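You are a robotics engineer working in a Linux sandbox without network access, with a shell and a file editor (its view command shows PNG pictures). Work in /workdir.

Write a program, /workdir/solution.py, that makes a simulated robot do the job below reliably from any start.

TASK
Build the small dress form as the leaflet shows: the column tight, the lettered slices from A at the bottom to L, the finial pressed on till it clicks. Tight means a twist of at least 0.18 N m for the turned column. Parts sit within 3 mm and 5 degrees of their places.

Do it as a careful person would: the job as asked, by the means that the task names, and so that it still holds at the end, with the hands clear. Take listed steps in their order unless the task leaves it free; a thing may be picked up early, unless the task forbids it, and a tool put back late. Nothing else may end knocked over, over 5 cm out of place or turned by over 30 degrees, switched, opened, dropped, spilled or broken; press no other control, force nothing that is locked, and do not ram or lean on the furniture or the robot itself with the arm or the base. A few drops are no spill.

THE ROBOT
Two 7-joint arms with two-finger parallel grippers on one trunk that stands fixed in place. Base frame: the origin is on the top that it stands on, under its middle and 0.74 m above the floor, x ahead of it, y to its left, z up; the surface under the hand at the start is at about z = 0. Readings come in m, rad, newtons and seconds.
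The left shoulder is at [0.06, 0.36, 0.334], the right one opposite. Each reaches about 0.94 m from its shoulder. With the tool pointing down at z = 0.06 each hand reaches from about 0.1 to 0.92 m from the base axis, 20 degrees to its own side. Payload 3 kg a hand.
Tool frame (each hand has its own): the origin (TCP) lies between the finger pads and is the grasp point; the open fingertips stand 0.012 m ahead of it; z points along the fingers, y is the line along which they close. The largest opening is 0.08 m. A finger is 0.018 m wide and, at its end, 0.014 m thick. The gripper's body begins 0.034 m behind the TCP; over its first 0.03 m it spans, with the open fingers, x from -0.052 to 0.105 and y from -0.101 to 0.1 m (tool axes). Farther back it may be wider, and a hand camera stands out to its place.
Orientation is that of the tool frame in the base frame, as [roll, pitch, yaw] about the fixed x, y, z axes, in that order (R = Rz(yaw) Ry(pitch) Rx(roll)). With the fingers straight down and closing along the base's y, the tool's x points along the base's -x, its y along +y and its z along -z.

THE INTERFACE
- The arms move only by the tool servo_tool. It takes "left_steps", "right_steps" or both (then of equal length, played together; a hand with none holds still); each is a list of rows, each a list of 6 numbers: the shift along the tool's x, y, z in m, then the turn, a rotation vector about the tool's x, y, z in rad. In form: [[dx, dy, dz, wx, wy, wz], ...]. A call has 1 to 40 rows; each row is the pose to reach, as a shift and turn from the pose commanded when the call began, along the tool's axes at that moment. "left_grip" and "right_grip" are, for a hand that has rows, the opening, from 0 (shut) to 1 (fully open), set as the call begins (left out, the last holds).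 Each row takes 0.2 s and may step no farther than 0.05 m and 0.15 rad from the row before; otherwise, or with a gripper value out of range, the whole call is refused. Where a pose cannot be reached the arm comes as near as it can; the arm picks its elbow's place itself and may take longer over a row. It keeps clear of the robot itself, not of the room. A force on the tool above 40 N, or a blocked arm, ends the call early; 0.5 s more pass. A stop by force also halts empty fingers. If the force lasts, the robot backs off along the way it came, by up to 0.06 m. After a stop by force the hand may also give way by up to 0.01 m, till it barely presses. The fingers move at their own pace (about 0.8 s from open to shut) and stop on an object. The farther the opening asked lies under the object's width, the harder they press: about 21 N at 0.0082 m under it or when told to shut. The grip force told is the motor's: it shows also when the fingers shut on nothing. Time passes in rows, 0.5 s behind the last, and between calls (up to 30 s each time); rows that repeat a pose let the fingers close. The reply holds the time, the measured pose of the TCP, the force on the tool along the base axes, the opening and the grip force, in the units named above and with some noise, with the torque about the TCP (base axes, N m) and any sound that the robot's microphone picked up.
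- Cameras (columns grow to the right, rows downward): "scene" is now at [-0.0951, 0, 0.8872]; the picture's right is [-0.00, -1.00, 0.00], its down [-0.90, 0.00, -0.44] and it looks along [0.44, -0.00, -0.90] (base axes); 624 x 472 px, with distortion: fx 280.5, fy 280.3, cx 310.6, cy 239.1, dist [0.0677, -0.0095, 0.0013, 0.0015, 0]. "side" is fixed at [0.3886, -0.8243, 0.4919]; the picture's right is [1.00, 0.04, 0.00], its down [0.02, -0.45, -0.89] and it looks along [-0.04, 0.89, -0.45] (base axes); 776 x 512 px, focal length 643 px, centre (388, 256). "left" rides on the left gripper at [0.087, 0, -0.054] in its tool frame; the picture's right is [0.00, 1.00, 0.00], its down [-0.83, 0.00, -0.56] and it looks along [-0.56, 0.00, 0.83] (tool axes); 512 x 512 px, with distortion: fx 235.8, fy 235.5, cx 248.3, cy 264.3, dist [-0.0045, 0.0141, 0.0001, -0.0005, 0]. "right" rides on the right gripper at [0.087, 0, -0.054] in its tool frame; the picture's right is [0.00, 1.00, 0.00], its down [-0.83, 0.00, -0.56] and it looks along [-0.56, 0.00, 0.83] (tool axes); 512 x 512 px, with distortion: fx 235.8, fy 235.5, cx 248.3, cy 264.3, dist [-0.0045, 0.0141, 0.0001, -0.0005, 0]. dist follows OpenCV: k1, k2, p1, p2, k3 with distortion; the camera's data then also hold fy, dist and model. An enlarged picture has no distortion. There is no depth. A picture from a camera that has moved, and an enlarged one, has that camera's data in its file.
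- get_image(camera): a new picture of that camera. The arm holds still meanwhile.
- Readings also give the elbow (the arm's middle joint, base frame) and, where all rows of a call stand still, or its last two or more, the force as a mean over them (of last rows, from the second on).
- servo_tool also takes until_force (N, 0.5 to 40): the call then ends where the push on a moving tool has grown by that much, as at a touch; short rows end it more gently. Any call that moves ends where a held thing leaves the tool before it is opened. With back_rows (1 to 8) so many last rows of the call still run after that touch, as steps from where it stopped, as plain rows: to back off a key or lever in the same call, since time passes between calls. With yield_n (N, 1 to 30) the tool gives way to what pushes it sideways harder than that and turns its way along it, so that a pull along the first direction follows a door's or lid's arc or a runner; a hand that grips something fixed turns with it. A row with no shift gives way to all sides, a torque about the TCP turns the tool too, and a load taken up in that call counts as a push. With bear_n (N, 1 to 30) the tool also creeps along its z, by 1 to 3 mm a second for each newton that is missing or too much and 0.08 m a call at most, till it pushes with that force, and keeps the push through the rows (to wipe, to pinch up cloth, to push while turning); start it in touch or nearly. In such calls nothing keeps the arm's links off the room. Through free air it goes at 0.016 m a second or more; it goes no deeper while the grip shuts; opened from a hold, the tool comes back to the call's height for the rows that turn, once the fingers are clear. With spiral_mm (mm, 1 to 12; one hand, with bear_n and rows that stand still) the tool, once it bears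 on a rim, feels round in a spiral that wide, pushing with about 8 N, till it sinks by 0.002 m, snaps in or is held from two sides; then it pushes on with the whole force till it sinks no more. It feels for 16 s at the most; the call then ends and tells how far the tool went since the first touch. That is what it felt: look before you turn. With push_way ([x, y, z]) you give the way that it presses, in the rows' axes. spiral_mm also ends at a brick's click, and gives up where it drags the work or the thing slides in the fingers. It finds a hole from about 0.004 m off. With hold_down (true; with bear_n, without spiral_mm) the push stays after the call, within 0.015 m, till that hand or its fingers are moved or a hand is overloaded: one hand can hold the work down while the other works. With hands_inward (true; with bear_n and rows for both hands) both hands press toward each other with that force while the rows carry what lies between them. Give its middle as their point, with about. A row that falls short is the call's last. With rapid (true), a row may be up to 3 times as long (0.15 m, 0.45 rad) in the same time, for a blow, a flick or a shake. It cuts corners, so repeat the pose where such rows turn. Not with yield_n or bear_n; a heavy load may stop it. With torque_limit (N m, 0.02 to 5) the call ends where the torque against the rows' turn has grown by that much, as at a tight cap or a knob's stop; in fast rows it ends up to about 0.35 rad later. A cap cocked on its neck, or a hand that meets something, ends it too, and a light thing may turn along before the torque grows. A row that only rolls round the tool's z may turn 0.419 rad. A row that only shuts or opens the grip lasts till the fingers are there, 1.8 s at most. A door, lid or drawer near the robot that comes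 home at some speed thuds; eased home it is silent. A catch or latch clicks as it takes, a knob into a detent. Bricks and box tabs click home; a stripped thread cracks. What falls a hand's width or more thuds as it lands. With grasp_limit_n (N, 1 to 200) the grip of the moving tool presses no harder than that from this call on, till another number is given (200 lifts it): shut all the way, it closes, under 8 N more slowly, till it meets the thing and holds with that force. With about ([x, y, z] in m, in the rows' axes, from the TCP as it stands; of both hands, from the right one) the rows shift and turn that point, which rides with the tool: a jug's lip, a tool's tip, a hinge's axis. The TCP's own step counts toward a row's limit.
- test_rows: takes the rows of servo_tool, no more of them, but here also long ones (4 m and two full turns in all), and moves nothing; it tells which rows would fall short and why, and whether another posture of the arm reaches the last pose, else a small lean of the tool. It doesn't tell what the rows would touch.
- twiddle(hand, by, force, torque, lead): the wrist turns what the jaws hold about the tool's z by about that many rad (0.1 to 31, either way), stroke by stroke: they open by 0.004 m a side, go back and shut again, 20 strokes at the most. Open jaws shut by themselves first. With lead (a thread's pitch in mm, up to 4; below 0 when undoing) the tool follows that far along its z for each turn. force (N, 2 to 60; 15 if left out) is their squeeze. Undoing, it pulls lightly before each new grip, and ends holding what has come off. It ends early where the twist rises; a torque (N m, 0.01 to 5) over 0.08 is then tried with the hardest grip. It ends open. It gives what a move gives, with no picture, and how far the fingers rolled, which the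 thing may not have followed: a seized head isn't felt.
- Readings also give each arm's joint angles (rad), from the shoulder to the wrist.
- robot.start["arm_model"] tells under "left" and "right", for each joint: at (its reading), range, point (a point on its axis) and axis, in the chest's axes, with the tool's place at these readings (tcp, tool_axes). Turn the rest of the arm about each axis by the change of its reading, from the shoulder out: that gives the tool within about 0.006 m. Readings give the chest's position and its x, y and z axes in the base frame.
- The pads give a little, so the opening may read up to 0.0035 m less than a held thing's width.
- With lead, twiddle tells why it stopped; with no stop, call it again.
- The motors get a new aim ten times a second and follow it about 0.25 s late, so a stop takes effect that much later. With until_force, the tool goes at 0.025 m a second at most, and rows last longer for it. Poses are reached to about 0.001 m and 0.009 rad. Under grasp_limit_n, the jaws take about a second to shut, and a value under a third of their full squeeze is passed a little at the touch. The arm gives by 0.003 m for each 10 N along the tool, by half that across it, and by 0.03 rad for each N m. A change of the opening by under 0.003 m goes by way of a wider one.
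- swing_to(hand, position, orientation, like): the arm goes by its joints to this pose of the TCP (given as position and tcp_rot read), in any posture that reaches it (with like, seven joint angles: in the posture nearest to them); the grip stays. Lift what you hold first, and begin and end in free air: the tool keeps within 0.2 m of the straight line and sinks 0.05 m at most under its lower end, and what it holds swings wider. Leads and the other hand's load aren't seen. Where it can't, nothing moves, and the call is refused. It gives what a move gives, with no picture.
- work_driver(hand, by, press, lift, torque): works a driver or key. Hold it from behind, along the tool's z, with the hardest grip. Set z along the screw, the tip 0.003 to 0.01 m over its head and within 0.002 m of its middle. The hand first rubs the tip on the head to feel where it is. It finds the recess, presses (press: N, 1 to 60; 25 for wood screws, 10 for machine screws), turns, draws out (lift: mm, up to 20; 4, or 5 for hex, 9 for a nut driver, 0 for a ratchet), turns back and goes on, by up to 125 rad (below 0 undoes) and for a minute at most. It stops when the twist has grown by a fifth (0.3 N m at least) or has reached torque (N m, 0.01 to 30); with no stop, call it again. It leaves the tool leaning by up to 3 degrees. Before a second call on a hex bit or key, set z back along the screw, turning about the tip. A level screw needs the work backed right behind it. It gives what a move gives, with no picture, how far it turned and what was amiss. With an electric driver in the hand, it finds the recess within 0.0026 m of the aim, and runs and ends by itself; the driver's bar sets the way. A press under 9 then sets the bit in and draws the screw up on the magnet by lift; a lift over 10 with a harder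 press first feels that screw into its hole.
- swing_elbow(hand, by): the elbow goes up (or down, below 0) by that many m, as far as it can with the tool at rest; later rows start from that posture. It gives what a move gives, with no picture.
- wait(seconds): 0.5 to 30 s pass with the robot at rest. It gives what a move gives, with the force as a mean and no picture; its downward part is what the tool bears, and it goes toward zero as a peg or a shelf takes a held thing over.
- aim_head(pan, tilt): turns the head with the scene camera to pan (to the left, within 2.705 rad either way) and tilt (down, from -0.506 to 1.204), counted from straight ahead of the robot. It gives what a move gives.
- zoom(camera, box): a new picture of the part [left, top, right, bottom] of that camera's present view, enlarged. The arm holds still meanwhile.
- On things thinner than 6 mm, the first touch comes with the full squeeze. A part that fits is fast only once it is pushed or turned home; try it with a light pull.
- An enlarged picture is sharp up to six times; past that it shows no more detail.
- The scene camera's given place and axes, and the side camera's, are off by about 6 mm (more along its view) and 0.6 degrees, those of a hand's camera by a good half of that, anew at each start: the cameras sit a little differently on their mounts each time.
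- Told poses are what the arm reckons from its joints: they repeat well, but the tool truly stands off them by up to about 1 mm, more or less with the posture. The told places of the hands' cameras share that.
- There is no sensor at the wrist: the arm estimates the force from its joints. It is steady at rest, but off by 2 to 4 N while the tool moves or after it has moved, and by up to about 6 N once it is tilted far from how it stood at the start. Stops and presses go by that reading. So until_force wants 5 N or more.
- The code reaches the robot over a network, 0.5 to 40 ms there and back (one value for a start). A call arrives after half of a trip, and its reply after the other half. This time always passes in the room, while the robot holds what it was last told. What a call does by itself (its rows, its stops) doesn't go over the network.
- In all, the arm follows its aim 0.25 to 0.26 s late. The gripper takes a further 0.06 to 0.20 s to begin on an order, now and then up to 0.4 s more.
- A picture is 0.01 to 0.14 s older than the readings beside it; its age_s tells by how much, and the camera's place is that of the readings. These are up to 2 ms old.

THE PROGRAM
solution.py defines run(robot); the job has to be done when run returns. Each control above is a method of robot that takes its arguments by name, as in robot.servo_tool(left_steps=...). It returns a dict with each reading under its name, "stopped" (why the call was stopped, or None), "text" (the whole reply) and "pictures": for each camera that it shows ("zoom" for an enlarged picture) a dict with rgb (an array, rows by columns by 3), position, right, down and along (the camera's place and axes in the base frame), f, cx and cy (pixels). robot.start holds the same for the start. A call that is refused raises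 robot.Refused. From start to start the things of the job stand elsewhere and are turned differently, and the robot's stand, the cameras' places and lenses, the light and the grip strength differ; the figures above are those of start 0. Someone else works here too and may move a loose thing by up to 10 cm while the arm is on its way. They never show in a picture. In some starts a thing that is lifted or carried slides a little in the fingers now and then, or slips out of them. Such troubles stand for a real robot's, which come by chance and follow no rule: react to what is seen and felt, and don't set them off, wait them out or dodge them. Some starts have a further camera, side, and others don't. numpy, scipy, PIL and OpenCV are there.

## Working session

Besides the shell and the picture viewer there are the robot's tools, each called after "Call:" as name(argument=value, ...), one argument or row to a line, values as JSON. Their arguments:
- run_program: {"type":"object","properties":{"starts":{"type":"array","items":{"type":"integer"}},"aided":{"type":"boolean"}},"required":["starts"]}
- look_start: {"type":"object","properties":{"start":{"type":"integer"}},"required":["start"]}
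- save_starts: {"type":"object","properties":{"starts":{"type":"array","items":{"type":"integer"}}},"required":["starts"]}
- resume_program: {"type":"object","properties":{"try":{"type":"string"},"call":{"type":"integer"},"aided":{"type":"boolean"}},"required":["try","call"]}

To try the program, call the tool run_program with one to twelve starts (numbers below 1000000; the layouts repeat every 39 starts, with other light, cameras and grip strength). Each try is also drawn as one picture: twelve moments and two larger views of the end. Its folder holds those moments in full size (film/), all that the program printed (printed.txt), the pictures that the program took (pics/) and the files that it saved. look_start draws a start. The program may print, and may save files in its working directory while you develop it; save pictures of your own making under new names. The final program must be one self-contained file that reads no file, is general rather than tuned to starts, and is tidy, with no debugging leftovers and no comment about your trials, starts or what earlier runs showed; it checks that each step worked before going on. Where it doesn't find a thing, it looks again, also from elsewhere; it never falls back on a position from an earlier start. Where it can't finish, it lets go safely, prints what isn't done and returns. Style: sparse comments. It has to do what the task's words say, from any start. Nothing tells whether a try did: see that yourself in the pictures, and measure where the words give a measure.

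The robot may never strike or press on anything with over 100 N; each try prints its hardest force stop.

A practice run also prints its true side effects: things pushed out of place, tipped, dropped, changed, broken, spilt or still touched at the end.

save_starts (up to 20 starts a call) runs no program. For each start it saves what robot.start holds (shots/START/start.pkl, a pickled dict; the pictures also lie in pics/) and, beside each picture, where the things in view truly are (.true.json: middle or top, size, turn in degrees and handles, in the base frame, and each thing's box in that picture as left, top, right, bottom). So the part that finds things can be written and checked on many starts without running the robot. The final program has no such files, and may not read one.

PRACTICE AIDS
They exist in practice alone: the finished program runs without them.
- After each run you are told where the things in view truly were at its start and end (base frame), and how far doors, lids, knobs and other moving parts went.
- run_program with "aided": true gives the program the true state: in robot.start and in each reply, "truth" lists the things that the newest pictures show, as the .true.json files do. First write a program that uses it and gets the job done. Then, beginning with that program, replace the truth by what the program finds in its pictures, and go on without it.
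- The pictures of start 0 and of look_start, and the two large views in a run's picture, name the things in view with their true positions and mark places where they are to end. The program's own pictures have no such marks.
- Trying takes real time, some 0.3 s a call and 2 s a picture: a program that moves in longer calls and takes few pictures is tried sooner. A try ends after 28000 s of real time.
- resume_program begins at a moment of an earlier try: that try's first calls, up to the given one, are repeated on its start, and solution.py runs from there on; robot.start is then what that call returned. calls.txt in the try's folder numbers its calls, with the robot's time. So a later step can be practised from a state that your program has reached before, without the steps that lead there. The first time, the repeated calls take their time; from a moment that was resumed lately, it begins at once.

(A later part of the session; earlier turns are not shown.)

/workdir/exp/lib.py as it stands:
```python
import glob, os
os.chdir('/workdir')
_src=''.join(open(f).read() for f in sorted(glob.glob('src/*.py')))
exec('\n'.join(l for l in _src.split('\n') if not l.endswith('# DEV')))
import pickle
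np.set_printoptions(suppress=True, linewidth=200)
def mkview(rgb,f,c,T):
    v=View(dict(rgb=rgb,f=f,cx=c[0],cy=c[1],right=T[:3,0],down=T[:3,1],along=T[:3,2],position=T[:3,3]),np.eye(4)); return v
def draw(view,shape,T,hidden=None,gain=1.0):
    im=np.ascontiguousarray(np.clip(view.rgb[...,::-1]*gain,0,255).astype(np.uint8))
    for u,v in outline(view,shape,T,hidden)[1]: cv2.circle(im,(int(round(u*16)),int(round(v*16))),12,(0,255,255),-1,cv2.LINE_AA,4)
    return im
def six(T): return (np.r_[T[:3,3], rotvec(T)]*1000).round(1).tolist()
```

```bash
cd /workdir && cat src/f_room.py src/g_grips.py src/h_survey.py
```

```text
# ---------------------------------------------------------------- room to move

class Relief:
    """The height of whatever stands on each cell of the table."""
    CELL, CORNER, SIZE = 4 * MM, np.array([-0.3, -1.1]), (330, 600)
    LEAFLET_SLOPE, LEAFLET_TOP, CLUTTER, WALL = 1.75, 0.275, 0.12, 2.0
    BOWL = np.array([(np.sin(a) * np.cos(b), np.sin(a) * np.sin(b), -np.cos(a))
                     for a in (0.6, 1.1, 1.55) for b in np.arange(10) * np.pi / 5 + a])

    def __init__(self, heights):
        self.heights = heights.astype(np.float32)

    @classmethod
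    def cells(cls):
        return cls.CORNER + grid(*map(np.arange, cls.SIZE)).reshape(*cls.SIZE, 2) * cls.CELL

    @classmethod
    def robot_itself(cls, limbs):
        xy = cls.cells()
        x, y = np.moveaxis(xy, -1, 0)
        layers = [0.08 * (np.hypot(x, y) < 0.053), 0.112 * ((abs(x + 0.03) < 0.1) & (abs(y) < 0.029)),
                  cls.WALL * ((abs(x + 0.05) < 0.07) & (abs(y) < 0.025))]
        for limb in limbs:
            layers.append(0.14 * (norm(xy - limb.shoulder[:2]) < 0.095))
            layers.append(0.14 * ((x < limb.shoulder[0]) & (abs(y - limb.shoulder[1]) < 0.1)))
        return np.max(layers, 0)

    @classmethod
    def unknown(cls, limbs):
        return cls(np.maximum(cls.robot_itself(limbs), cls.LEAFLET_TOP))

    @classmethod
    def from_views(cls, views, parts, limbs):
        """All but the parts: other things as high as the views allow, the leaflets as slopes, the wall."""
        xy = cls.cells()
        masks = [cv2.morphologyEx(is_table(hues(view, parts)).astype(np.uint8), cv2.MORPH_OPEN, disc(2)) for view in views]
        masks = [cv2.morphologyEx(mask, cv2.MORPH_CLOSE, disc(2)) for mask in masks]

        def clear(z):
            points = np.dstack([xy, np.full(cls.SIZE, z)])
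            pixels = [view.project(points) for view in views]
            return np.any([view.shows(uv) & (sample(mask, uv) > 0) for view, mask, uv in zip(views, masks, pixels)], 0)

        _, labels, boxes, _ = cv2.connectedComponentsWithStats(cv2.morphologyEx(clear(0).astype(np.uint8), cv2.MORPH_OPEN, disc(1)))
        free = labels == 1 + boxes[1:, 4].argmax()
        x = xy[..., 0]
        last = ndimage.grey_opening(ndimage.grey_closing(np.max(x * free, 0), 50), 25)
        last = np.where(last > 0.3, last, np.percentile(last[last > 0.3], 20))
        wall = np.maximum(ndimage.maximum_filter(last, 100), last.max() - 0.03) - 0.005
        taken = cv2.morphologyEx((~free & (x > 0.06) & (x < last - 0.012)).astype(np.uint8), cv2.MORPH_OPEN, np.ones((2, 2)))
        heights = np.where(x > wall, cls.WALL, np.clip((x - last) * cls.LEAFLET_SLOPE, 0, cls.LEAFLET_TOP))
        standing = taken > 0
        for z in np.arange(0.01, cls.CLUTTER + MM, 0.01):
            heights = np.maximum(heights, z * standing)
            standing = (cv2.dilate(standing.astype(np.uint8), disc(1)) & cv2.dilate(taken, disc(2)) > 0) & ~clear(z)
        return cls(np.maximum(heights, cls.robot_itself(limbs)))

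    def with_parts(self, parts, margin=0.0):
        heights = self.heights.copy()
        for name, T in parts.items():
            for band in SHAPES[name].bands:
                points = apply(T, band)
                cells = np.clip(((points[:, :2] - self.CORNER) / self.CELL).round().astype(np.int32), 9, np.array(self.SIZE) - 10)
                low, high = cells.min(0) - 9, cells.max(0) + 10
                stamp = np.zeros(high - low, np.uint8)
                cv2.fillPoly(stamp, [cv2.convexHull((cells - low)[:, ::-1].astype(np.int32))], 1)
                window = heights[low[0]:high[0], low[1]:high[1]]
                np.maximum(window, cv2.dilate(stamp, disc(round(margin / self.CELL))) * points[:, 2].max(), out=window)
        return Relief(heights)

    def widened(self, margin):
        return Relief(cv2.dilate(self.heights, disc(round(margin / self.CELL))))

    def at(self, points):
        i, j = (np.clip(((points[..., k] - self.CORNER[k]) / self.CELL + 0.5).astype(int), 0, self.SIZE[k] - 1) for k in (0, 1))
        return self.heights[i, j]

    def headroom(self, limb, postures, opening, load=None):
        """How far the hand, its load and the wrist could sink in each posture."""
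        points = hand_points(round(opening, 3))
        if load is not None:
            points = np.concatenate([points, load])
        poses = limb.links(postures)[:, 6]
        wrist = limb.spheres(postures)[:, limb.WRIST, None] + limb.RADII[limb.WRIST, None, None] * self.BOWL
        points = np.hstack([points @ poses[:, :3, :3].transpose(0, 2, 1) + poses[:, None, :3, 3], wrist.reshape(len(poses), -1, 3)])
        return np.min(points[..., 2] - self.at(points), 1)


def route(arm, goal, relief, opening, load=None):
    """The lowest clear way to goal: straight up or back, one or two swings, straight in.

    Gives the stops, each a pose with its posture, and all the postures on the way."""
    roomy = Relief(np.maximum(np.minimum(relief.widened(0.02).heights, 0.32), relief.widened(0.004).heights))

    def stops_over(T, like):
        stops = {}
        for slant in (0, 0.4, 1):
            way = np.r_[slant * unit(T[:2, 3] - arm.shoulder[:2]) * np.sign(0.5 - norm(T[:2, 3] - arm.shoulder[:2])), 1]
            poses = np.array([pose(lift * way) @ T for lift in (0, 0.02, 0.04, 0.07, 0.1, 0.14, 0.18, 0.22, 0.26, 0.3, 0.35)])
            postures, strain = arm.postures(poses, like)
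            open_way = np.logical_and.accumulate((strain < 1.2) & (slant * relief.headroom(arm, postures, opening, load) >= 0))
            for k in np.flatnonzero(open_way & (roomy.headroom(arm, postures, opening, load) > 0.012)):
                stops.setdefault(k, (poses[k], postures[k], postures[:k + 1]))
        return stops.values()

    def swing(first, last):
        postures = np.linspace(first, last, 3 + int(abs(last - first).max() / 0.04))
        places = arm.links(postures)[:, 6, :3, 3]
        direct = norm(np.cross(places - places[0], unit(places[-1] - places[0]))).max() < 0.16
        level = places[:, 2].min() > places[[0, -1], 2].min() - 0.04
        return postures if direct and level and roomy.headroom(arm, postures, opening, load).min() > 0.012 else None

    pairs = itertools.product(stops_over(arm.now, arm.posture), stops_over(goal, None))
    ways = [(start, end, bend) for start, end in pairs for bend in (0, 0.5, 0.9, 0.1)]
    for start, end, bend in sorted(ways, key=lambda w: 1.1 * w[0][0][2, 3] + w[1][0][2, 3] + 0.15 * bool(w[2])):
        stops = [start[:2], end[:2]]
        if bend:
            via = arm.links((start[1] + bend * (end[1] - start[1]))[None])[0, 6]
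            via[:2, 3] = arm.shoulder[:2] + 0.36 * unit(via[:2, 3] - arm.shoulder[:2])
            via[2, 3] = max(start[0][2, 3], end[0][2, 3])
            postures, strain = arm.postures([via])
            if strain[0] > 1:
                continue
            stops.insert(1, (via, postures[0]))
        swings = [swing(a[1], b[1]) for a, b in zip(stops, stops[1:])]
        if all(postures is not None for postures in swings):
            return stops, np.concatenate([start[2], *swings, end[2]])
    raise NoWay(f"the {arm.name} hand has no clear way")


# ---------------------------------------------------------------- grips

# tool is the hand's pose in the part's frame; only a firm grip will do for fitting the part on.
Grip = namedtuple("Grip", "tool width opening cost firm")
# part is the part's pose in the tool frame.
Hold = namedtuple("Hold", "name part width")
# For the round parts: the fingertips' height over the bottom, and the width there, in mm.
PINCHES = {"collar": (2, 30), "column": (37.5, 27.2), "neck": (7.5, 24.8), "ring": (1.5, 27), "finial": (2, 17)}
AROUND = np.arange(16) * np.pi / 8


def make_grip(tool, width, cost, firm):
    return Grip(tool, width * MM, min(width * MM + 0.014, OPEN), cost, firm)


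def tip_depth(lean):
    return TIP * np.cos(lean) + 0.009 * abs(np.sin(lean))


@functools.lru_cache(None)
def upright_grips(name):
    shape = SHAPES[name]
    body = shape.body
    if shape.round:
        pinches = [((0, 0), AROUND, *PINCHES[name], 0)]
    else:
        top, lengthwise = shape.seat / MM + 0.7, (np.pi / 2, -np.pi / 2)
        pinches = [((0, (body.back - body.front) / 2), (0, np.pi), tip, body.front + body.back, cost)
                   for tip, cost in ((2, 0), (6.5, 1.5))]
        if body.half <= 35:
            pinches.append(((0, 0), lengthwise, 2, 2 * body.half, 1))
        if name == "L":
            pinches.append(((0, 0), AROUND, top, 10, 4))
        else:
            pinches += [((0.75, 0), lengthwise, top, 37.4, 3), ((15, 0), AROUND, top, 9, 5)]
    leans = (0, 0.2, -0.2, 0.4, -0.4, 0.6) + (0.8, -0.6) * (name == "column")
    return [make_grip(tool_pose(np.r_[middle, tip] * MM + (0, 0, tip_depth(lean)), yaw, lean), width, cost + 2 * abs(lean),
                      cost < 2 and (lean == 0 or name not in ("column", "finial")))
            for middle, yaws, tip, width, cost in pinches for yaw in yaws for lean in leans]


def toppled(T):
    return tilt_of(T) > 0.8


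def grips(name, T):
    """The ways to take a part that lies at T."""
    if not toppled(T):
        return upright_grips(name)
    if name not in PINCHES:
        return []
    shape = SHAPES[name]
    x, y, z = apply(T, (0, 0, min(shape.seat / 2, 0.008 if name == "finial" else 0.014)))
    lowest, heading = apply(T, shape.points)[:, 2].min(), np.arctan2(T[1, 2], T[0, 2])
    return [make_grip(inv(T) @ tool_pose((x, y, max(z, lowest + 0.002 + tip_depth(lean))), heading + yaw, lean),
                      PINCHES[name][1], 1, False)
            for yaw, lean in ((0, 0.78), (0, 0.6), (np.pi, -0.48), (np.pi, -0.3), (np.pi, 0))]


# ---------------------------------------------------------------- finding things

ON_TABLE = (0.01, 0.01, 0.0005, 0.004, 0.004, 0.3)


def frame_of(name, T, margin):
    """Points that a picture of this part should take in."""
    return (apply(T, SHAPES[name].points)[:, None] + margin * np.r_[np.eye(3), -np.eye(3)]).reshape(-1, 3)


class Bench:
    """Both arms, and what is known of the table."""

    def __init__(self, robot):
        self.robot = robot
        self.readings = dict(robot.start)
        self.arms = [Arm(robot, name, self.readings) for name in HANDS]
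        self.head = Camera(robot, "scene")
        self.ground = Relief.unknown(self.arms)
        self.loose, self.built, self.missing = {}, {}, {}
        self.checked = set()

    def lose(self, name, near):
        log("   missing", name)  # DEV
        self.loose.pop(name, None)
        self.checked.discard(name)
        self.missing[name] = np.array(near)

    def other(self, arm):
        return self.arms[arm is self.arms[0]]

    def relief(self, without=(), built=None):
        built = self.built if built is None else built
        relief = self.ground.with_parts({n: T for n, T in {**self.loose, **built}.items() if n not in without})
        return relief.with_parts({n: T for n, T in built.items() if n not in without and n != "foot"}, 0.008)

    def rise(self, arm, height):
        if arm.now[2, 3] < height - 0.01:
            arm.lift(height - arm.now[2, 3], 0.04)

    def make_way(self, arm, postures):
        """Parks the other arm where it leaves room for these postures."""
        other = self.other(arm)
        rooms = np.minimum(arm.room(postures, other, np.r_[[other.posture], other.upright(other.parks)]).min(0), 0.07)
        if rooms[0] < rooms.max() - 0.005:
            self.travel(other, other.parks[rooms[1:].argmax()], make_way=False)

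    def travel(self, arm, goal, make_way=True):
        load = None if arm.hold is None else apply(arm.hold.part, SHAPES[arm.hold.name].points)
        stops, postures = route(arm, goal, self.relief(), arm.gap, load)
        if make_way:
            self.make_way(arm, postures)
        if stops[0][0][2, 3] > arm.now[2, 3] + 0.005:
            arm.go(stops[0][0])
        for stop in stops[1:]:
            arm.swing(*stop)
        if stops[-1][0][2, 3] > goal[2, 3] + 0.005:
            arm.go(goal)

    def spot(self, arm, view, known):
        """Looks closer at each unexplained patch in a wide view: a list of (name, pose, agreement, view)."""
        todo = [p for p in patches(view, known) if any(may_be(n, p) for n in SHAPES)]
        found = []
        while todo:
            first = min(todo, key=lambda p: p[2][1])[2]
            group = [p for p in todo if abs(p[2][0] - first[0]) < 0.12 and p[2][1] - first[1] < 0.2]
            todo = [p for p in todo if not any(p is q for q in group)]
            close = arm.look(np.concatenate([np.c_[p[2] + circle(0.02 + 0.75 * p[1] ** 0.5), np.full(24, 0.01)] for p in group]))
            for patch in group:
                fits = identify(close, patch, [n for n in SHAPES if may_be(n, patch)])
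                log("   patch", patch[0], round(patch[1] * 1e6), patch[2].round(3), {n: round(f[1], 2) for n, f in fits.items()})  # DEV
                if fits:
                    name = max(fits, key=lambda n: fits[n][1])
                    found.append((name, *fits[name], close))
        return found

    def kit_middle(self):
        """How far to the side the wooden parts lie, as the head sees it."""
        for pan in (None, 0.0, 0.7, -0.7):
            if pan is not None:
                self.robot.aim_head(pan=pan, tilt=1.1)
            sides = [middle[1] for colour, size, middle, _ in patches(self.head.wide(), {}) if colour == "tan" and size > 1e-3]
            if len(sides) >= 3:
                return float(np.median(sides))
        return 0.0

    def overlook(self, x, y):
        """Takes the nearer hand high over this place."""
        arm = self.arms[int(y < 0)]
        y = np.clip(y, arm.shoulder[1] - 0.42, arm.shoulder[1] + 0.42)
        self.travel(arm, tool_pose((x, y, 0.44), 0, 0.4))
        return arm

    def survey(self):
        for arm in self.arms:
            self.rise(arm, 0.36)
        middle = self.kit_middle()
        best, views = {}, []
        for count, (x, side) in enumerate(((0.42, 0), (0.42, 0.3), (0.42, -0.3), (0.5, 0.3), (0.5, -0.3),
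                                           (0.34, 0.12), (0.34, -0.12), (0.42, 0.5), (0.42, -0.5))):
            sure = {n: found[0] for n, found in best.items() if found[1] > SURE}
            if count >= 3 and len(sure) == len(SHAPES) or count >= 5 and len(best) == len(SHAPES):
                break
            with contextlib.suppress(NoWay):
                arm = self.overlook(x, middle + side)
                views.append((arm, arm.look()))
                for name, T, agreement, view in self.spot(arm, views[-1][1], sure):
                    if agreement > best.get(name, (T, LIKELY))[1]:
                        best[name] = (T, agreement, view, arm)
            if "foot" in best:
                middle = best["foot"][0][1, 3]
        log("found", {n: round(f[1], 2) for n, f in best.items()})  # DEV
        self.loose = {name: found[0] for name, found in best.items()}
        self.ground = Relief.from_views([view for _, view in views], self.loose, self.arms)
        for arm in self.arms:
            with contextlib.suppress(Trouble):
                self.calibrate(arm)
        for arm, view in views:
            view.T = view.told @ arm.camera.fix
        for name, (T, _, view, arm) in best.items():
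            uv = view.project(T[:3, 3])
            corrected = copy.copy(view)
            corrected.T = view.told @ arm.camera.fix
            self.loose[name] = fit(corrected, SHAPES[name], pose(corrected.on_plane(uv, 0), T[:3, :3]), ON_TABLE)[0]
        self.ground = Relief.from_views([view for _, view in views], self.loose, self.arms)
        for name in self.missing:
            del self.loose[name]
        dump("survey", dict(views=[(v.rgb, v.f, v.centre, v.T) for _, v in views], loose=self.loose, fix=[a.camera.fix for a in self.arms], heights=self.ground.heights, offsets=[a.offsets for a in self.arms]))  # DEV
        missing = [name for name in SHAPES if name not in best]
        if missing:
            raise Trouble("not found: " + ", ".join(missing))

    def calibrate(self, arm):
        """Finds how the hand's camera truly sits, from views of one slice from several sides."""
        relief = self.relief().widened(0.02)
        plans = []
        for name in set(self.loose) & set(OVALS):
            place = self.loose[name][:3, 3]
            yaws = arm.bearing(place) + arm.side * (arm.middle_roll + np.array([1.3, 1.3, 0, -1.3]))
            poses = np.array([tool_pose(place + (0, 0, z), yaw) @ shift(x) for yaw, z, x
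                              in zip(yaws, (0.24, 0.08, 0.08, 0.08), (0.04, 0, -0.04, 0))])
            postures, strain = arm.postures(poses)
            if relief.headroom(arm, postures, OPEN).min() > 0.005 and strain.max() < 1:
                plans.append((strain.max() + norm(place[:2] - (0.36, 0.5 * arm.shoulder[1])), name, poses))
        for _, name, poses in sorted(plans, key=lambda plan: plan[0])[:4]:
            with contextlib.suppress(NoWay):
                views = []
                for goal in poses:
                    self.travel(arm, goal)
                    views.append(arm.look(frame_of(name, self.loose[name], 0.016)))
                fix, error = hand_eye(views, SHAPES[name], self.loose[name])
                log("calibrated", arm.name, name, (np.r_[fix[:3, 3], rotvec(fix)] * 1000).round(2), error)  # DEV
                if error < 0.4 * MM:
                    arm.camera.fix, arm.calibrated = fix, True
                    return
                self.lose(name, self.loose[name][:3, 3])
                self.rise(arm, 0.16)
        raise Trouble(f"the {arm.name} camera could not be calibrated")


def hand_eye(views, shape, T):
    """The camera's offset that makes the views agree on one flat-lying part, and the error left."""
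    points = shape.body.rings()[1, :-1:8]
    seen = []
    for view in views:
        found = slide(view, shape, T, 0.016, (-0.04, 0, 0.04))[0]
        found, agreement = fit(view, shape, found, (0.02, 0.02, 0.02, 0.02, 0.02, 0.3), reaches=(14, 10, 7, 4, 2.5, 2.5))
        log("   calibration view", round(agreement, 2))  # DEV
        if agreement < LIKELY:
            return np.eye(4), np.inf
        seen.append(apply(inv(view.T) @ found, points))

    def errors(x):
        placed = apply(shift(x[6], x[7]) @ spin(x[8]), points)
        return np.concatenate([apply(view.told @ pose(x[:3], x[3:6]), p) - placed for view, p in zip(views, seen)]).ravel()

    x = least_squares(lambda x: np.r_[errors(x) / (0.6 * MM), x[:3] / 0.004, x[3:6] / 0.006],
                      np.r_[np.zeros(6), T[:2, 3], yaw_of(T)], x_scale=0.01).x
    return pose(x[:3], x[3:6]), float(np.std(errors(x)))
```

```bash
cd /workdir && cat src/i_plan.py src/j_track.py
```

```text
# ---------------------------------------------------------------- planning

Plan = namedtuple("Plan", "cost arm grip target final")
# The part whose pin another part goes onto, where that is not the part right under it.
PINS = {"column": "foot", "finial": "neck"}


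def under(name):
    return (("foot",) + ORDER)[ORDER.index(name)]


class Planner(Bench):
    """Chooses the arm and the grip for each part."""

    def __init__(self, robot):
        super().__init__(robot)
        self.failed = []

    @property
    def ready_arms(self):
        return [arm for arm in self.arms if arm.calibrated]

    def tower(self, name):
        """The parts up to the named one, as they stand or will stand."""
        parts = dict(self.built)
        for n in ORDER[:ORDER.index(name) + 1]:
            parts.setdefault(n, parts[under(n)] @ shift(z=SHAPES[under(n)].seat))
        return parts

    def efforts(self, arm, poses, openings, relief):
        """How awkward each pose is for this arm; infinite where it cannot be taken from above."""
        poses, other = np.array(poses), self.other(arm)
        openings = np.broadcast_to(openings, len(poses))
        postures, strain = arm.postures(poses)
        strain = np.maximum(strain, arm.postures(shift(z=0.045) @ poses)[1])
        room = np.minimum(arm.room(postures, other, other.upright(other.parks)).max(1) - 0.01, arm.room_to_self(postures))
        costs = np.where((strain < 1) & (room > 0), strain + 0.5 * (room < 0.02), np.inf)
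        for margin, penalty in ((0.004, np.inf), (0.008, 0.6), (0.016, 0.3)):
            widened = relief.widened(margin)
            for opening in set(openings[np.isfinite(costs)]):
                rows = np.flatnonzero(np.isfinite(costs) & (openings == opening))
                costs[rows[widened.headroom(arm, postures[rows], opening) < 0]] += penalty
        for failed_arm, T in self.failed:
            likeness = np.maximum(1 - abs(poses - T).max((1, 2)), 0) * (norm(poses[:, :3, 3] - T[:3, 3]) < 0.03)
            costs += 2 * likeness * (failed_arm is arm)
        return costs

    def pick_efforts(self, arm, choice, T, relief):
        if not choice:
            return np.array([np.inf])
        return self.efforts(arm, [T @ g.tool for g in choice], [g.opening for g in choice], relief) + [g.cost for g in choice]

    def targets(self, name):
        """The poses that a part may take on the tower, each with a cost."""
        seat = self.tower(name)[name]
        if name in SLICES:
            return [(seat, 0.0)]
        turned = [seat @ spin(yaw) for yaw in AROUND]
        costs = np.zeros(len(turned))
        if name == "hip":
            # The hip plate sets the way that all slices face.
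            for arm, height in itertools.product(self.ready_arms, (0.03, 0.18)):
                costs += np.minimum(self.efforts(arm, [T @ tool_pose((0, 0, height), 0) for T in turned], 0.07, self.ground), 3)
            costs = (costs + np.roll(costs, len(costs) // 2)) / 2
        return list(zip(turned, costs - costs.min()))

    def best_move(self, name, targets, final):
        """The easiest way to take a part from where it lies to one of the targets."""
        relief = self.relief([name])
        there = self.relief([name], {}) if final else relief
        choice = [g for g in grips(name, self.loose[name]) if g.firm or not final]
        best = Plan(np.inf, None, None, None, final)
        for arm in self.ready_arms:
            costs = self.pick_efforts(arm, choice, self.loose[name], relief)
            for k in np.argsort(costs)[:8 if final else 4]:
                if costs[k] + min(cost for _, cost in targets) >= best.cost:
                    break
                poses = np.array([T @ choice[k].tool for T in [self.loose[name]] + [T for T, _ in targets]])
                rolls = arm.upright(poses)[:, 6]
                totals = (costs[k] + self.efforts(arm, poses[1:], choice[k].opening, there)
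                          + 0.05 * abs(rolls[1:] - rolls[0]) + [cost for _, cost in targets])
                if totals.min() < best.cost:
                    best = Plan(totals.min(), arm, choice[k], targets[totals.argmin()][0], final)
        return best

    def resting_places(self, name, near):
        """Free places on the table, each with a cost, from which the part can go onto the tower in its turn."""
        tower = self.tower(name)
        relief = self.relief([name], tower)
        spots = grid(np.arange(0.15, 0.6, 0.015), tower["foot"][1, 3] + np.arange(-0.7, 0.7, 0.015), [0])
        spots = spots[relief.widened(SHAPES[name].radius + 0.012).at(spots) == 0]
        spread = []
        for spot in spots[np.argsort(norm(spots - near))]:
            if len(spread) < 40 and all(norm(spot - s) > 0.04 + 0.1 * norm(spot - near) for s in spread):
                spread.append(spot)
        places = [pose(spot) @ spin(yaw) for spot in spread for yaw in AROUND[::2]]
        grip, costs = upright_grips(name)[0], np.full(len(places), np.inf)
        for arm in self.ready_arms:
            if places and arm.postures([tower[name] @ spin(yaw) @ grip.tool for yaw in (0, np.pi)])[1].min() < 1:
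                one = self.efforts(arm, [T @ grip.tool for T in places], grip.opening, relief).reshape(-1, 8)
                both = np.sort([one, np.roll(one, 4, 1)], 0)
                costs = np.minimum(costs, (both[0] + np.minimum(both[1], 1)).ravel())
        if not np.isfinite(costs).any():
            raise NoWay(f"there is no free place for {name}")
        return [(T, cost + norm(T[:3, 3] - near)) for T, cost in zip(places, costs) if np.isfinite(cost)]

    def detour(self, name):
        """A move to a better place on the table. A toppled part is let go nearly upright."""
        places = self.resting_places(name, self.loose[name][:3, 3])
        if toppled(self.loose[name]):
            tilts = (0, 0.15, -0.15) if name == "column" else (0.2, -0.2, 0.4, -0.4)
            places = [(SHAPES[name].resting(T[:3, 3], spin(yaw_of(T)) @ pose(turn=(0, tilt, 0))), cost + 3 * abs(tilt))
                      for T, cost in places for tilt in tilts]
        return self.best_move(name, places, False)

    def plan(self, name):
        plan = self.best_move(name, self.targets(name), True)
        if plan.cost > 2.5:
            detour = self.detour(name)
            plan = detour if detour.cost + 2 < plan.cost else plan
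        if plan.arm is None:
            raise NoWay(f"no hand can get at {name}")
        return plan

    def hemmed_in(self, name):
        """Whether the tower will be in the way of every good grip when this part's turn comes."""
        T = self.loose[name]
        now, later = (min(self.pick_efforts(arm, grips(name, T), T, self.relief([name], built)).min() for arm in self.ready_arms)
                      for built in (self.built, self.tower(name)))
        return later > now + 1.5


# ---------------------------------------------------------------- keeping track

ON_TOWER = (0.005, 0.005, 0.002, 0.006, 0.006, 0.1)
IN_HAND = (0.004, 0.0006, 0.003, 0.01, 0.06, 0.05)
ANYHOW = (0.02, 0.02, 0.008, 0.2, 0.2, 0.3)


def level(T):
    return pose(T[:3, 3]) @ spin(yaw_of(T))


def lies_flat(T):
    return tilt_of(T) < 0.05 and T[2, 3] < 0.004


def attitudes(name):
    """Turns in which a fallen part may come to rest: flat, leaning on something, and toppled."""
    if SHAPES[name].round:
        kinds = (([(0, 0)], [0]), ([(0, 0.3)], AROUND[::3]), ([(0, np.pi / 2)], AROUND))
    else:
        kinds = (([(0, 0)], AROUND), ([(0.3, 0), (-0.3, 0), (0, 0.25), (0, -0.25)], AROUND), ([(2.9, 0), (-2.9, 0)], AROUND))
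    return [[spin(yaw) @ pose(turn=(x, y, 0)) for x, y in tilts for yaw in yaws] for tilts, yaws in kinds]


class Tracker(Planner):
    """Measures the parts closely, and finds again what has moved or fallen."""

    def __init__(self, robot):
        super().__init__(robot)
        self.tower_in_doubt = False

    def screen(self, arm, names):
        """Tells which points the hand and the named parts of the tower hide."""
        parts = [(SHAPES[n], inv(self.built[n])) for n in names]
        return lambda points, eye: np.any([arm.hides(points, eye)]
                                          + [s.hides(apply(T, points), apply(T, eye)) for s, T in parts], 0)

    def measure(self, arm, name, guesses, slack, span=0.008, hidden=None, frame=None):
        """A part's pose in a close picture, and how well the picture agrees with it."""
        view = arm.look(np.concatenate([frame_of(name, T, span + 0.004) for T in guesses]))
        found = search(view, SHAPES[name], guesses, span, slack, frame, hidden or arm.hides)
        log("   measure", keep(view, name, found[0], f"{found[1]:.2f}", hidden or arm.hides), name, round(found[1], 2), show(found[0]), "moved", six(inv(guesses[0]) @ found[0]), truth_of(name, found[0]))  # DEV
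        return found

    def note(self, name, T):
        """Records where a loose part lies; a toppled round one is turned so that its y axis is level."""
        if tilt_of(T) < 0.05:
            T = level(T)
        elif SHAPES[name].round and toppled(T):
            T = T @ spin(np.arctan2(T[2, 1], T[2, 0]))
        self.loose[name] = T

    def take_stock(self, view):
        """Parts in whose place the view shows the bare table count as missing."""
        table = is_table(hues(view, {})).astype(np.float32)
        for name, T in list(self.loose.items()):
            uv = view.project(apply(T, SHAPES[name].body.rings().mean(0) * (0.55, 0.55, 1)))
            if view.shows(uv).all() and sample(table, uv[None]).mean() > 0.25:
                self.lose(name, T[:3, 3])

    def locate(self, arm, name):
        before = self.loose[name]
        T, agreement = self.measure(arm, name, [before], ON_TABLE if lies_flat(before) else ANYHOW, 0.012)
        if agreement < LIKELY:
            raise Lost(name, before[:3, 3])
        self.note(name, T)
        distance, angle = apart(before, self.loose[name])
        if distance > 0.012 or angle > 0.2:
            raise Trouble(f"{name} lies otherwise than thought")
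        return self.loose[name]

    def gauge_hold(self, arm):
        """Measures how the part sits in the fingers."""
        name, hidden = arm.hold.name, functools.partial(arm.hides, with_load=False)
        slid = [pose((x, 0, z), (0, turn, 0)) for x, z, turn in grid((0,), (0, 0.004, -0.004), (0, 0.15, -0.15, 0.3, -0.3))]
        for changes, enough in ((slid[:1], SURE), (slid, LIKELY)):
            guesses = [arm.now @ change @ arm.hold.part for change in changes]
            T, agreement = self.measure(arm, name, guesses, IN_HAND, 0.01, hidden, arm.now)
            if agreement > enough:
                arm.hold = arm.hold._replace(part=inv(arm.now) @ T)
                return
        raise Unseen(f"{name} cannot be made out in the fingers")

    def gauge_tower(self, arm, name, proud=0.0):
        """Measures where the tower stands by one of its parts; gives how far that part is above its seat."""
        above = [n for n in self.built if self.built[n][2, 3] > self.built[name][2, 3] + MM]
        T, agreement = self.measure(arm, name, [self.built[name] @ shift(z=proud)], ON_TOWER, hidden=self.screen(arm, above))
        if agreement < LIKELY:
            self.tower_in_doubt = True
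            raise Unseen(f"{name} is not seen where it was put")
        self.move_tower(name, T)
        return T[2, 3] - self.built[name][2, 3]

    def move_tower(self, name, T):
        change = level(T) @ inv(self.built[name])
        change[2, 3] = 0
        self.built = {n: change @ part for n, part in self.built.items()}

    def find_tower(self):
        """Finds the top of the tower again; parts that are no longer on it count as missing."""
        for name in reversed(list(self.built)):
            T, shape = self.built[name], SHAPES[name]
            steps = (0, -0.04, 0.04, -0.08, 0.08) if shape.round else (0,)
            guesses = [shift(x, y) @ T @ spin(yaw) for x, y, yaw in grid(steps, steps, (0,) if shape.round else AROUND)]
            for side in (0.08, -0.08, 0.2):
                arm = self.overlook(T[0, 3] + 0.04, T[1, 3] + side)
                found, agreement = self.measure(arm, name, guesses, ROUGH, 0.022)
                if agreement > (SURE + LIKELY) / 2:
                    self.move_tower(name, found)
                    self.tower_in_doubt = False
                    self.checked.clear()
                    return
            if name == "foot":
                raise Trouble("the foot is not found")
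            self.lose(name, self.built.pop(name)[:3, 3])

    def find(self, name):
        """Looks for a missing part, from ever farther around where it was last."""
        near, shape = self.missing[name], SHAPES[name]
        top = max(self.built, key=lambda n: self.built[n][2, 3])
        best = (None, LIKELY)
        for count, (x, side) in enumerate(((0.42, 0), (0.42, 0.2), (0.42, -0.2), (0.54, 0.1), (0.54, -0.1),
                                           (0.34, 0), (0.42, 0.5), (0.42, -0.5), (0.42, 0.9), (0.42, -0.9))):
            with contextlib.suppress(NoWay):
                arm = self.overlook(x, near[1] + side)
                view = arm.look()
                self.take_stock(view)
                known = {n: T for n, T in {**self.loose, **self.built}.items() if n != "foot"}
                places = [np.r_[middle, 0] for colour, _, middle, _ in patches(view, known)
                          if alike(colour, shape.colour) and (count >= 3 or self.ground.at(middle) < 0.015)]
                places = sorted(places, key=lambda place: norm(place - near))[:3]
                if norm((near - self.built[top][:3, 3])[:2]) < 0.1:
                    places.append(apply(self.built[top], (0, 0, (SHAPES[top].seat + SHAPES[top].height) / 2)))
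                for place in places:
                    found = self.make_out(arm, name, place)
                    if found[1] > best[1] and all(apart(found[0], T)[0] > 0.007 for T in known.values()):
                        best = found
                    if best[1] > SURE:
                        break
            if best[1] > SURE or best[0] is not None and count >= 2:
                self.note(name, best[0])
                del self.missing[name]
                return
        raise Trouble(f"{name} is not found")

    def make_out(self, arm, name, place):
        """Fits a part near a place, in the plainest attitude that will do."""
        hidden = self.screen(arm, [n for n in self.built if n != "foot"])
        best = (None, 0.0)
        for count, turns in enumerate(attitudes(name)):
            guesses = [SHAPES[name].resting(place, turn) for turn in turns]
            found = self.measure(arm, name, guesses, ANYHOW if count else ROUGH, 0.024, hidden)
            if not count or found[1] > best[1] + 0.04 * count:
                best = found
            if best[1] > SURE + 0.1 * (not count):
                break
        return best
```

```bash
cd /workdir && cat src/k_build.py; cat exp/dev.py; cat exp/mock.py
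```

```text
# ---------------------------------------------------------------- building

PITCH = 1.25 * MM
TIGHT = 0.3
# How far above its seat a part may stand before it is screwed or pressed home.
PROUD = {"column": 0.008, "finial": 0.007}


class Builder(Tracker):
    """Moves the parts."""

    def __init__(self, robot):
        super().__init__(robot)
        self.unfastened = set()

    def pick(self, name, arm, grip):
        goal = self.loose[name] @ grip.tool
        hover = shift(z=frame_of(name, self.loose[name], 0.034)[:, 2].max() - goal[2, 3])
        arm.set_opening(grip.opening)
        self.travel(arm, hover @ goal)
        goal = self.locate(arm, name) @ grip.tool
        try:
            arm.go(shift(z=-0.016) @ hover @ goal)
            arm.line(goal, 0.005, until_force=8)
            if arm.now[2, 3] > goal[2, 3] + 0.003:
                raise Trouble(f"something is in the way of the fingers at {name}")
            goal = self.locate(arm, name) @ grip.tool
            arm.settle(goal, (0, 0, 0), MM)
            arm.set_opening(0)
            if not -0.005 < arm.gap - grip.width < 0.003:
                raise Trouble(f"the fingers did not close on {name}")
        except Trouble:
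            arm.set_opening(grip.opening)
            raise
        part = inv(arm.now) @ self.loose.pop(name)
        part[1, 3] = inv(grip.tool)[1, 3]
        arm.hold = Hold(name, part, arm.gap)
        arm.lift(0.03, 0.012)

    def release(self, arm):
        """Opens the fingers and lifts them clear."""
        hold, arm.hold = arm.hold, None
        clear = frame_of(hold.name, arm.now @ hold.part, 0.028)[:, 2].max()
        arm.set_opening(min(hold.width + 0.016, OPEN))
        arm.lift(max(clear - arm.now[2, 3], 0.02))

    def lower(self, arm, target, force=8, step=0.0025):
        """Lowers the held part till it bears; gives how far above the target it then is."""
        goal = target @ inv(arm.hold.part)
        arm.lift(goal[2, 3] - arm.now[2, 3] - 0.003, step, until_force=force)
        return (arm.now @ arm.hold.part)[2, 3] - target[2, 3]

    def set_down(self, arm, target):
        name = arm.hold.name
        self.travel(arm, shift(z=0.045) @ target @ inv(arm.hold.part))
        with contextlib.suppress(Unseen):
            self.gauge_hold(arm)
        arm.go(shift(z=0.04) @ target @ inv(arm.hold.part))
        if self.lower(arm, target, 7, 0.004) > 0.005:
            self.ground = self.ground.with_parts({name: target @ shift(z=MM - SHAPES[name].seat)})
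            raise Trouble(f"something is in the way under {name}")
        self.release(arm)
        self.loose[name] = shift(*target[:2, 3]) @ spin(yaw_of(target))

    def put_away(self, arm):
        places = self.resting_places(arm.hold.name, arm.now[:3, 3] * (1, 1, 0))
        poses = [T @ inv(arm.hold.part) for T, _ in places]
        costs = self.efforts(arm, shift(z=0.004) @ poses, arm.gap + 0.016, self.relief()) + [cost for _, cost in places]
        if np.isinf(costs.min()):
            raise NoWay(f"{arm.hold.name} cannot be put down")
        self.failed.append((arm, poses[costs.argmin()]))
        self.set_down(arm, places[costs.argmin()][0])
        self.failed.pop()

    def lookout(self, arm, goal, name):
        """A pose near goal from which the camera sees the top of the named part past the load."""
        shape = SHAPES[name]
        points = apply(self.built[name], shape.points[shape.points[:, 2] >= shape.rim])
        steps = grid((0, -0.03, -0.055, -0.08, -0.105), (0, -0.04, 0.04), (0.045, 0.075, 0.11))
        poses = [pose(apply(spin(yaw_of(goal)), step)) @ goal for step in steps]
        costs = 0.4 * self.efforts(arm, poses, arm.gap, self.relief()) + 2 * norm(steps * (1, 2, 1))
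        for k, T in enumerate(poses):
            framed = arm.camera.plain.shows(arm.camera.plain.pixels(apply(inv(T @ arm.mount), points)), 25)
            hidden = arm.hides(apply(arm.now @ inv(T), points), apply(arm.now, CAMERA_PLACE))
            costs[k] += 2 * np.mean(hidden | ~framed)
        return poses[costs.argmin()]

    def fit_on(self, arm, target):
        """Lowers the held part onto the pins of the tower; gives its seat, as this hand measures it, and the gap left."""
        name = arm.hold.name
        pin = PINS.get(name, under(name))
        for _ in range(3):
            self.travel(arm, self.lookout(arm, target @ inv(arm.hold.part), pin))
            rise = self.gauge_tower(arm, pin)
            self.gauge_hold(arm)
            seat = self.tower(name)[name]
            depth = self.built[pin][2, 3] + SHAPES[pin].height - seat[2, 3]
            target = shift(z=rise) @ (seat if name in SLICES else pose(seat[:3, 3], target[:3, :3]))
            above = shift(z=depth + 0.003) @ target @ inv(arm.hold.part)
            arm.go(shift(z=0.012) @ above, above)
            arm.settle(above, arm.hold.part[:3, 3], 0.5 * MM)
            left = self.lower(arm, target)
            log("   LEFT", name, round(left * 1000, 1), "of", round(depth * 1000, 1), "rise", round(rise * 1000, 1), six(inv(target) @ arm.now @ arm.hold.part))  # DEV
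            if left < PROUD.get(name, 0.002):
                return target, left
            arm.lift(depth + 0.01, 0.008)
        raise Trouble(f"{name} does not go onto {pin}")

    def mount(self, arm, target):
        name = arm.hold.name
        target, left = self.fit_on(arm, target)
        self.release(arm)
        T, agreement = self.measure(arm, name, [target @ shift(z=left)], ON_TOWER)
        if agreement < LIKELY or T[2, 3] - target[2, 3] > PROUD.get(name, 0.0025):
            raise Lost(name, target[:3, 3])
        self.built[name] = pose(self.tower(name)[name][:3, 3], target[:3, :3])
        self.unfastened |= {name} & set(PROUD)

    def longest_stroke(self):
        """The arm that can roll farthest on the column, the yaw at which it begins, and how far it gets."""
        place = apply(self.built["column"], upright_grips("column")[0].tool[:3, 3])
        strokes = []
        for arm in self.ready_arms:
            yaws = arm.bearing(place) + arm.side * arm.middle_roll + np.linspace(2.2, -2.2, 23)
            costs = self.efforts(arm, [tool_pose(place, yaw) for yaw in yaws], 0.04, self.relief(built={}))
            for run, in ndimage.find_objects(ndimage.label(np.isfinite(costs))[0]):
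                merit = np.ptp(yaws[run]) - costs[run].mean() - norm(arm.now[:3, 3] - place)
                strokes.append((merit, arm, yaws[run][0], np.ptp(yaws[run])))
        if not any(stroke[3] > 0.7 for stroke in strokes):
            raise NoWay("no hand can turn the column")
        return max((stroke for stroke in strokes if stroke[3] > 0.7), key=lambda stroke: stroke[0])[1:]

    def screw(self):
        """Runs the column down in long strokes, till it is seated and the twist stops two strokes in a row."""
        arm, yaw, stroke = self.longest_stroke()
        grip, proud, stops = upright_grips("column")[0], 0.004, 0

        def first_pose():
            return tool_pose(self.built["column"][:3, 3] + grip.tool[:3, 3] + (0, 0, proud), yaw)

        arm.set_opening(grip.opening)
        self.travel(arm, shift(z=0.04) @ first_pose())
        self.make_way(arm, arm.posture + np.outer((-0.6, 0, 0.6), (-1, 0, 1, 0, -0.5, 0, 0)))
        for _ in range(5 + int(50 / stroke)):
            proud = self.gauge_tower(arm, "column", proud)
            arm.go(first_pose())
            arm.settle(first_pose(), (0, 0, 0), 0.8 * MM)
            try:
                arm.set_opening(0)
                # Bearing down keeps the foot from turning along.
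                arm.lift(-0.004)
                sink = np.clip(proud, 0, PITCH * stroke / (2 * np.pi))
                rolled = arm.roll(stroke, 0.08 if stops else 0.15 if proud < 1.6 * MM else 0.4, sink, torque_limit=TIGHT)
            finally:
                arm.set_opening(grip.opening)
            log("   stroke", round(rolled, 2), "of", round(stroke, 1), "proud", round(proud * 1000, 1), truth_of("foot"))  # DEV
            stops = stops + 1 if rolled < stroke - 0.1 and proud < 2 * MM else 0
            if stops >= 2:
                self.unfastened.remove("column")
                return arm.lift(0.045)
            arm.roll(-rolled, 0.4)
        raise Trouble("the column does not come tight")

    def press(self):
        """Presses the finial home with a fingertip."""
        top = apply(self.built["finial"], (0, 0, SHAPES["finial"].height + TIP))
        poses = [tool_pose(top, yaw) for yaw in AROUND]
        costs = [self.efforts(arm, poses, 0.0, self.relief(built={})) + [0.2 * sum(apart(arm.now, T)) for T in poses]
                 for arm in self.ready_arms]
        which, k = np.unravel_index(np.argmin(costs), np.shape(costs))
        arm = self.ready_arms[which]
        self.travel(arm, shift(z=0.03) @ poses[k])
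        proud = self.gauge_tower(arm, "finial", 0.003)
        top = apply(self.built["finial"], (0, 0, SHAPES["finial"].height + TIP))
        above = tool_pose(top + (0, 0, proud + 0.004), AROUND[k]) @ shift(y=0.005)
        arm.set_opening(0)
        arm.go(above)
        for force in (15, 25, 35):
            reply = arm.lift(top[2] - arm.now[2, 3] - 0.012, 0.001, until_force=force)
            log("   press", force, round((arm.now[2, 3] - top[2]) * 1000, 1))  # DEV
            arm.go(above)
            if "click" in reply["text"]:
                break
        arm.lift(0.02, opening=0.04)
        proud = self.gauge_tower(arm, "finial")
        log("   pressed", round(proud * 1000, 1))  # DEV
        self.unfastened.remove("finial")

    def carry_out(self, name, plan):
        log("PLAN", name, plan.arm.name, round(plan.cost, 1), "grip", plan.grip.cost, "final", plan.final, show(plan.target))  # DEV
        self.failed.append((plan.arm, self.loose[name] @ plan.grip.tool))
        self.pick(name, plan.arm, plan.grip)
        (self.mount if plan.final else self.set_down)(plan.arm, plan.target)
        self.failed.pop()

    def back_off(self):
        """Lifts the hands over everything that may have moved."""
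        top = max(T[2, 3] + SHAPES[name].height for name, T in self.built.items())
        for arm in self.arms:
            self.rise(arm, max(top, 0.07) + 0.08)

    def step(self, name):
        """Sets right what went wrong before, then moves or fastens one part."""
        if self.tower_in_doubt:
            return self.find_tower()
        for arm in self.arms:
            if arm.hold:
                self.put_away(arm)
        while self.missing:
            self.find(next(iter(self.missing)))
        for later in set(self.loose) - self.checked - {name}:
            self.checked.add(later)
            if self.hemmed_in(later) and (plan := self.detour(later)).arm:
                return self.carry_out(later, plan)
        if name in self.built:
            return self.screw() if name == "column" else self.press()
        return self.carry_out(name, self.plan(name))

    def build(self):
        self.survey()
        self.built["foot"] = level(self.loose.pop("foot"))
        self.assemble()

    def assemble(self):
        steps = Counter()
        while todo := [name for name in ORDER if name not in self.built or name in self.unfastened]:
            steps[todo[0]] += 1
            checkpoint(self, todo[0])  # DEV
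            try:
                self.step(todo[0])
            except Trouble as trouble:
                log("TROUBLE", type(trouble).__name__, trouble); print("T:", trouble)  # DEV
                if isinstance(trouble, Lost):
                    self.lose(*trouble.args)
                if steps[todo[0]] > 8:
                    raise
                with contextlib.suppress(Trouble):
                    self.back_off()
        for arm in self.arms:
            self.travel(arm, arm.parks[0])


def run(robot):
    spy(robot)  # DEV
    builder = Builder(robot)
    try:
        builder.build()
    except Trouble as trouble:
        print(trouble)
    print("real", round(_tm.time() - _T0), "cpu", round(_tm.process_time()))  # DEV
import pickle as _pk, time as _tm  # DEV
_T0 = _tm.time()  # DEV
_LOG = open("log.txt", "w")  # DEV
def log(*a): print(f"[{_tm.time() - _T0:5.0f}]", *a, file=_LOG, flush=True)  # DEV
def dump(name, x): _pk.dump(x, open(name + ".pkl", "wb"))  # DEV
np.set_printoptions(suppress=True, linewidth=200)  # DEV
def log_reply(arm, control, reply):  # DEV
    extra = [l for l in reply['text'].splitlines() if not l.startswith(('left_','right_','time','chest','head','left joints','right joints','stops so far','truth'))]  # DEV
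    log(f"  {reply['time']:.1f} {arm.name[0]} {control[:5]} {(np.array(arm.read('position'))*1000).round(1).tolist()} yaw {yaw_of(arm.now @ DOWN):.2f} gap {arm.gap*1000:.1f} F {arm.read('contact_force')} M {arm.read('torque')}", *extra)  # DEV
def show(T): return f"{(T[:3,3]*1000).round(1).tolist()} yaw {np.degrees(yaw_of(T)):.1f} up {T[:3,2].round(3).tolist()}"  # DEV
def six(T): return (np.r_[T[:3,3], rotvec(T)]*1000).round(1).tolist()  # DEV
_N = [0]  # DEV
def keep(view, name, T, note, hidden=None):  # DEV
    _N[0] += 1  # DEV
    im = np.ascontiguousarray(view.rgb[..., ::-1]).copy()  # DEV
    for u, v in outline(view, SHAPES[name], T, hidden)[1]: cv2.circle(im, (int(round(u*16)), int(round(v*16))), 12, (0,255,255), -1, cv2.LINE_AA, 4)  # DEV
    cv2.putText(im, f"{_N[0]} {name} {note}", (4, 18), 0, 0.6, (255,255,255), 2)  # DEV
    cv2.imwrite(f"m{_N[0]:03d}_{name}.jpg", im)  # DEV
    return _N[0]  # DEV
_TRUTH = [[]]  # DEV
def spy(robot):  # DEV
    z = Camera.zoom  # DEV
    def zoom(self, box):  # DEV
        reply = self.robot.zoom(camera=self.name, box=[int(b) for b in box])  # DEV
        _TRUTH[0] = reply.get("truth", [])  # DEV
        return View(reply["pictures"]["zoom"], self.fix)  # DEV
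    Camera.zoom = zoom  # DEV
def truth_of(name, T=None):  # DEV
    t = _TRUTH[0]  # DEV
    if not t: return ""  # DEV
    dump("truth", t)  # DEV
    t = t if isinstance(t, list) else t.get("things", t)  # DEV
    key = "slice" if name in SLICES else name  # DEV
    try: c = [x for x in t if key in x["name"].split()[-1] or key == x["name"].split()[0] == "hip"]  # DEV
    except Exception: return "?"  # DEV
    if T is not None: c = sorted(c, key=lambda x: norm(np.array(x["centre"]) - apply(T, (0, 0, SHAPES[name].height / 2))))[:1]  # DEV
    return "TRUE " + str([(x["centre"], x.get("yaw"), x.get("tilt"), x.get("foot_top_z")) for x in c])  # DEV
def checkpoint(b, name):  # DEV
    t = b.readings["time"]  # DEV
    log("STEP", name, "t", t)  # DEV
    dump(f"ck_{t:.1f}", dict(loose=b.loose, built=b.built, missing=b.missing, checked=b.checked, unfastened=b.unfastened, tower_in_doubt=b.tower_in_doubt, heights=b.ground.heights.astype(np.float16), arms=[dict(fix=a.camera.fix, offsets=a.offsets, calibrated=a.calibrated, hold=a.hold and tuple(a.hold), aim=a.aim, shoulder=a.shoulder, ranges=a.ranges) for a in b.arms]))  # DEV
exec(open('/workdir/exp/lib.py').read())
import sys, json, time, re
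from multiprocessing import Pool
class R:
    start=pickle.load(open('shots/0/start.pkl','rb'))
    class Refused(Exception): pass
def setq(arm,q):
    T=arm.links(q[None])[0,6]
    arm.readings[arm.name+'_position']=T[:3,3]; arm.readings[arm.name+'_tcp_rot']=Rotation.from_matrix(T[:3,:3]).as_euler('xyz'); arm.readings[arm.name+'_joint angles']=q; arm.aim=T
def follow(self,poses,opening=None,**o):
    if opening is not None: self.readings[self.name+'_finger_gap']=opening or B.width
    if 'torque_limit' in o: poses=poses[:1]
    for T in poses[::max(1,len(poses)//6)]+poses[-1:]:
        q,s=self.postures([T],self.posture)
        if s[0]>1.25: break
        setq(self,q[0])
    return dict(stopped=None,text='heard: snap')
Arm.follow=follow
def swing(self,goal,q): B.swung+=abs(q-self.posture).max()/0.7; setq(self,q)
Arm.swing=swing
class B(Builder):
    width=0; swung=0
    def measure(self,arm,name,guesses,*a,**k): return (self.built[name] if name in self.built else guesses[0]),0.8
    def pick(self,name,arm,grip): B.width=grip.width; super().pick(name,arm,grip)
    def look_around(self,*a): pass
    def carry_out(self,name,p):
        if p.cost>1.5 or not p.final: self.notes.append(f"{name} {p.arm.name[0]}{p.cost:.1f}"+("" if p.final else "*"))
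        super().carry_out(name,p)
    def step(self,name):
        try: super().step(name)
        except Trouble as t: self.notes.append(f"[{name}: {t}]"); raise
def layout(k,seed=0):
    b=B(R); b.notes=[]; rng=np.random.default_rng(k+100*seed)
    for a in b.arms: a.calibrated=True; setq(a,a.postures(a.parks[:1])[0][0])
    real=[f for f in sorted(glob.glob('runs/*/survey.pkl')) if int(re.search(r'start(\d+)',f)[1])%39==k and int(f[5:8])>=11]
    if real:
        s=pickle.load(open(real[-1],'rb')); b.loose=dict(s['loose'])
        b.ground=Relief.from_views([mkview(*v) for v in s['views']],b.loose,b.arms)
    else:
        things=max((json.load(open(f)) for f in glob.glob(f'shots/{k}/pics/*.true.json')),key=lambda t:len(str(t)))
        things=things if isinstance(things,list) else things['things']
        for t in things:
            n={'form foot':'foot','column collar':'collar','hip plate':'hip','form neck':'neck'}.get(t['name'])
            if n is None: n=[x for x in SLICES if x not in b.loose][0]
            b.loose[n]=shift(*t['centre'][:2])@spin(np.radians(t['yaw']))
        x=Relief.cells()[...,0]; last=max(apply(T,SHAPES[n].points)[:,0].max() for n,T in b.loose.items())+0.015
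        b.ground=Relief(np.maximum(Relief.robot_itself(b.arms),np.where(x>last+0.14,2,np.clip((x-last)*1.75,0,0.275))))
    def free(n,p): return b.relief([n]).widened(SHAPES[n].radius+0.004).at(p)==0 and p[0]>0.09
    for n in SHAPES:
        while n not in b.loose:
            p=np.r_[rng.uniform(0.1,0.55),b.loose['foot'][1,3]+rng.uniform(-.45,.45),0]
            if free(n,p): b.loose[n]=pose(p)@spin(rng.uniform(0,7))
    if seed:
        for n in ORDER:
            for _ in range(9):
                p=b.loose[n][:3,3]+np.r_[rng.uniform(-.08,.08,2),0]
                if free(n,p): b.loose[n]=pose(p)@spin(rng.uniform(0,7)); break
    b.built={'foot':level(b.loose.pop('foot'))}
    return b,bool(real)
def one(a):
    k,seed=a; t=time.time(); B.swung=0
    try: b,real=layout(k,seed)
    except KeyError as e: return f'{k} no {e}'
    try: b.assemble(); res='ok'
    except Trouble as e:
        n=[n for n in ORDER if n not in b.built]
        res='FAIL '+(f"{n[0]} {b.loose[n[0]][:2,3].round(3)} {np.degrees(yaw_of(b.loose[n[0]])):.0f} foot {b.built['foot'][:2,3].round(3)}" if n and n[0] in b.loose else str(e))
    return f"{k}{'r'*real} {res} sw{B.swung:.0f} "+' '.join(f"{n}{f'x{c}'*(c>1)}" for n,c in Counter(b.notes).items())[:230]
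if __name__=='__main__':
    seed=int(sys.argv[1]); ks=[int(a) for a in sys.argv[2:]] or range(39)
    with Pool(os.cpu_count()) as p:
        for r in p.imap(one,[(k,seed) for k in ks]):
            if '[' in r or 'ok' not in r or os.environ.get('V'): print(r,flush=True)
```

```bash
cd /workdir && cat exp/drift.py | head -40; ls runs | tail -12; python3 exp/drift.py runs/012*start0* runs/012*start1* 2>&1 | tail -45; nproc
```

```text
exec(open('/workdir/exp/lib.py').read())
import re,sys
for r in sys.argv[1:]:
    seen={};arm=None;prev=None;out=[]
    L=open(f'runs/{r}/log.txt').read().split('\n')
    ms=[(i,m[1],np.array(eval(m[2])),float(m[3])) for i,l in enumerate(L) if (m:=re.search(r'measure \d+ (\w+) [\d.]+ (\[.*?\]) yaw (\S+)',l))]
    tot=np.zeros(2)
    for i,l in enumerate(L):
        m=re.search(r'LEFT (\w+) (\S+)',l)
        if m and float(m[2])<2.5 and m[1] not in('collar','column'):
            before=[x for x in ms if x[0]<i][-2]; after=[x for x in ms if x[0]>i][0]
            d=(after[2]-before[2])[:2]; tot+=d
            out.append(f"{m[1]} {d[0]:.1f},{d[1]:.1f},{wrap(np.radians(after[3]-before[3]))*57.3*(m[1] in SLICES):.1f}")
    print(r,'; '.join(out),'sum',tot.round(1))
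011_start1
011_start2
011_start24
011_start3
011_start6
012_start0
012_start1
012_start3
012_start4
013_start0
014_start4
015_start4
Traceback (most recent call last):
  File "/workdir/exp/drift.py", line 5, in <module>
    L=open(f'runs/{r}/log.txt').read().split('\n')
      ~~~~^^^^^^^^^^^^^^^^^^^^^
FileNotFoundError: [Errno 2] No such file or directory: 'runs/runs/012_start0/log.txt'
2
```

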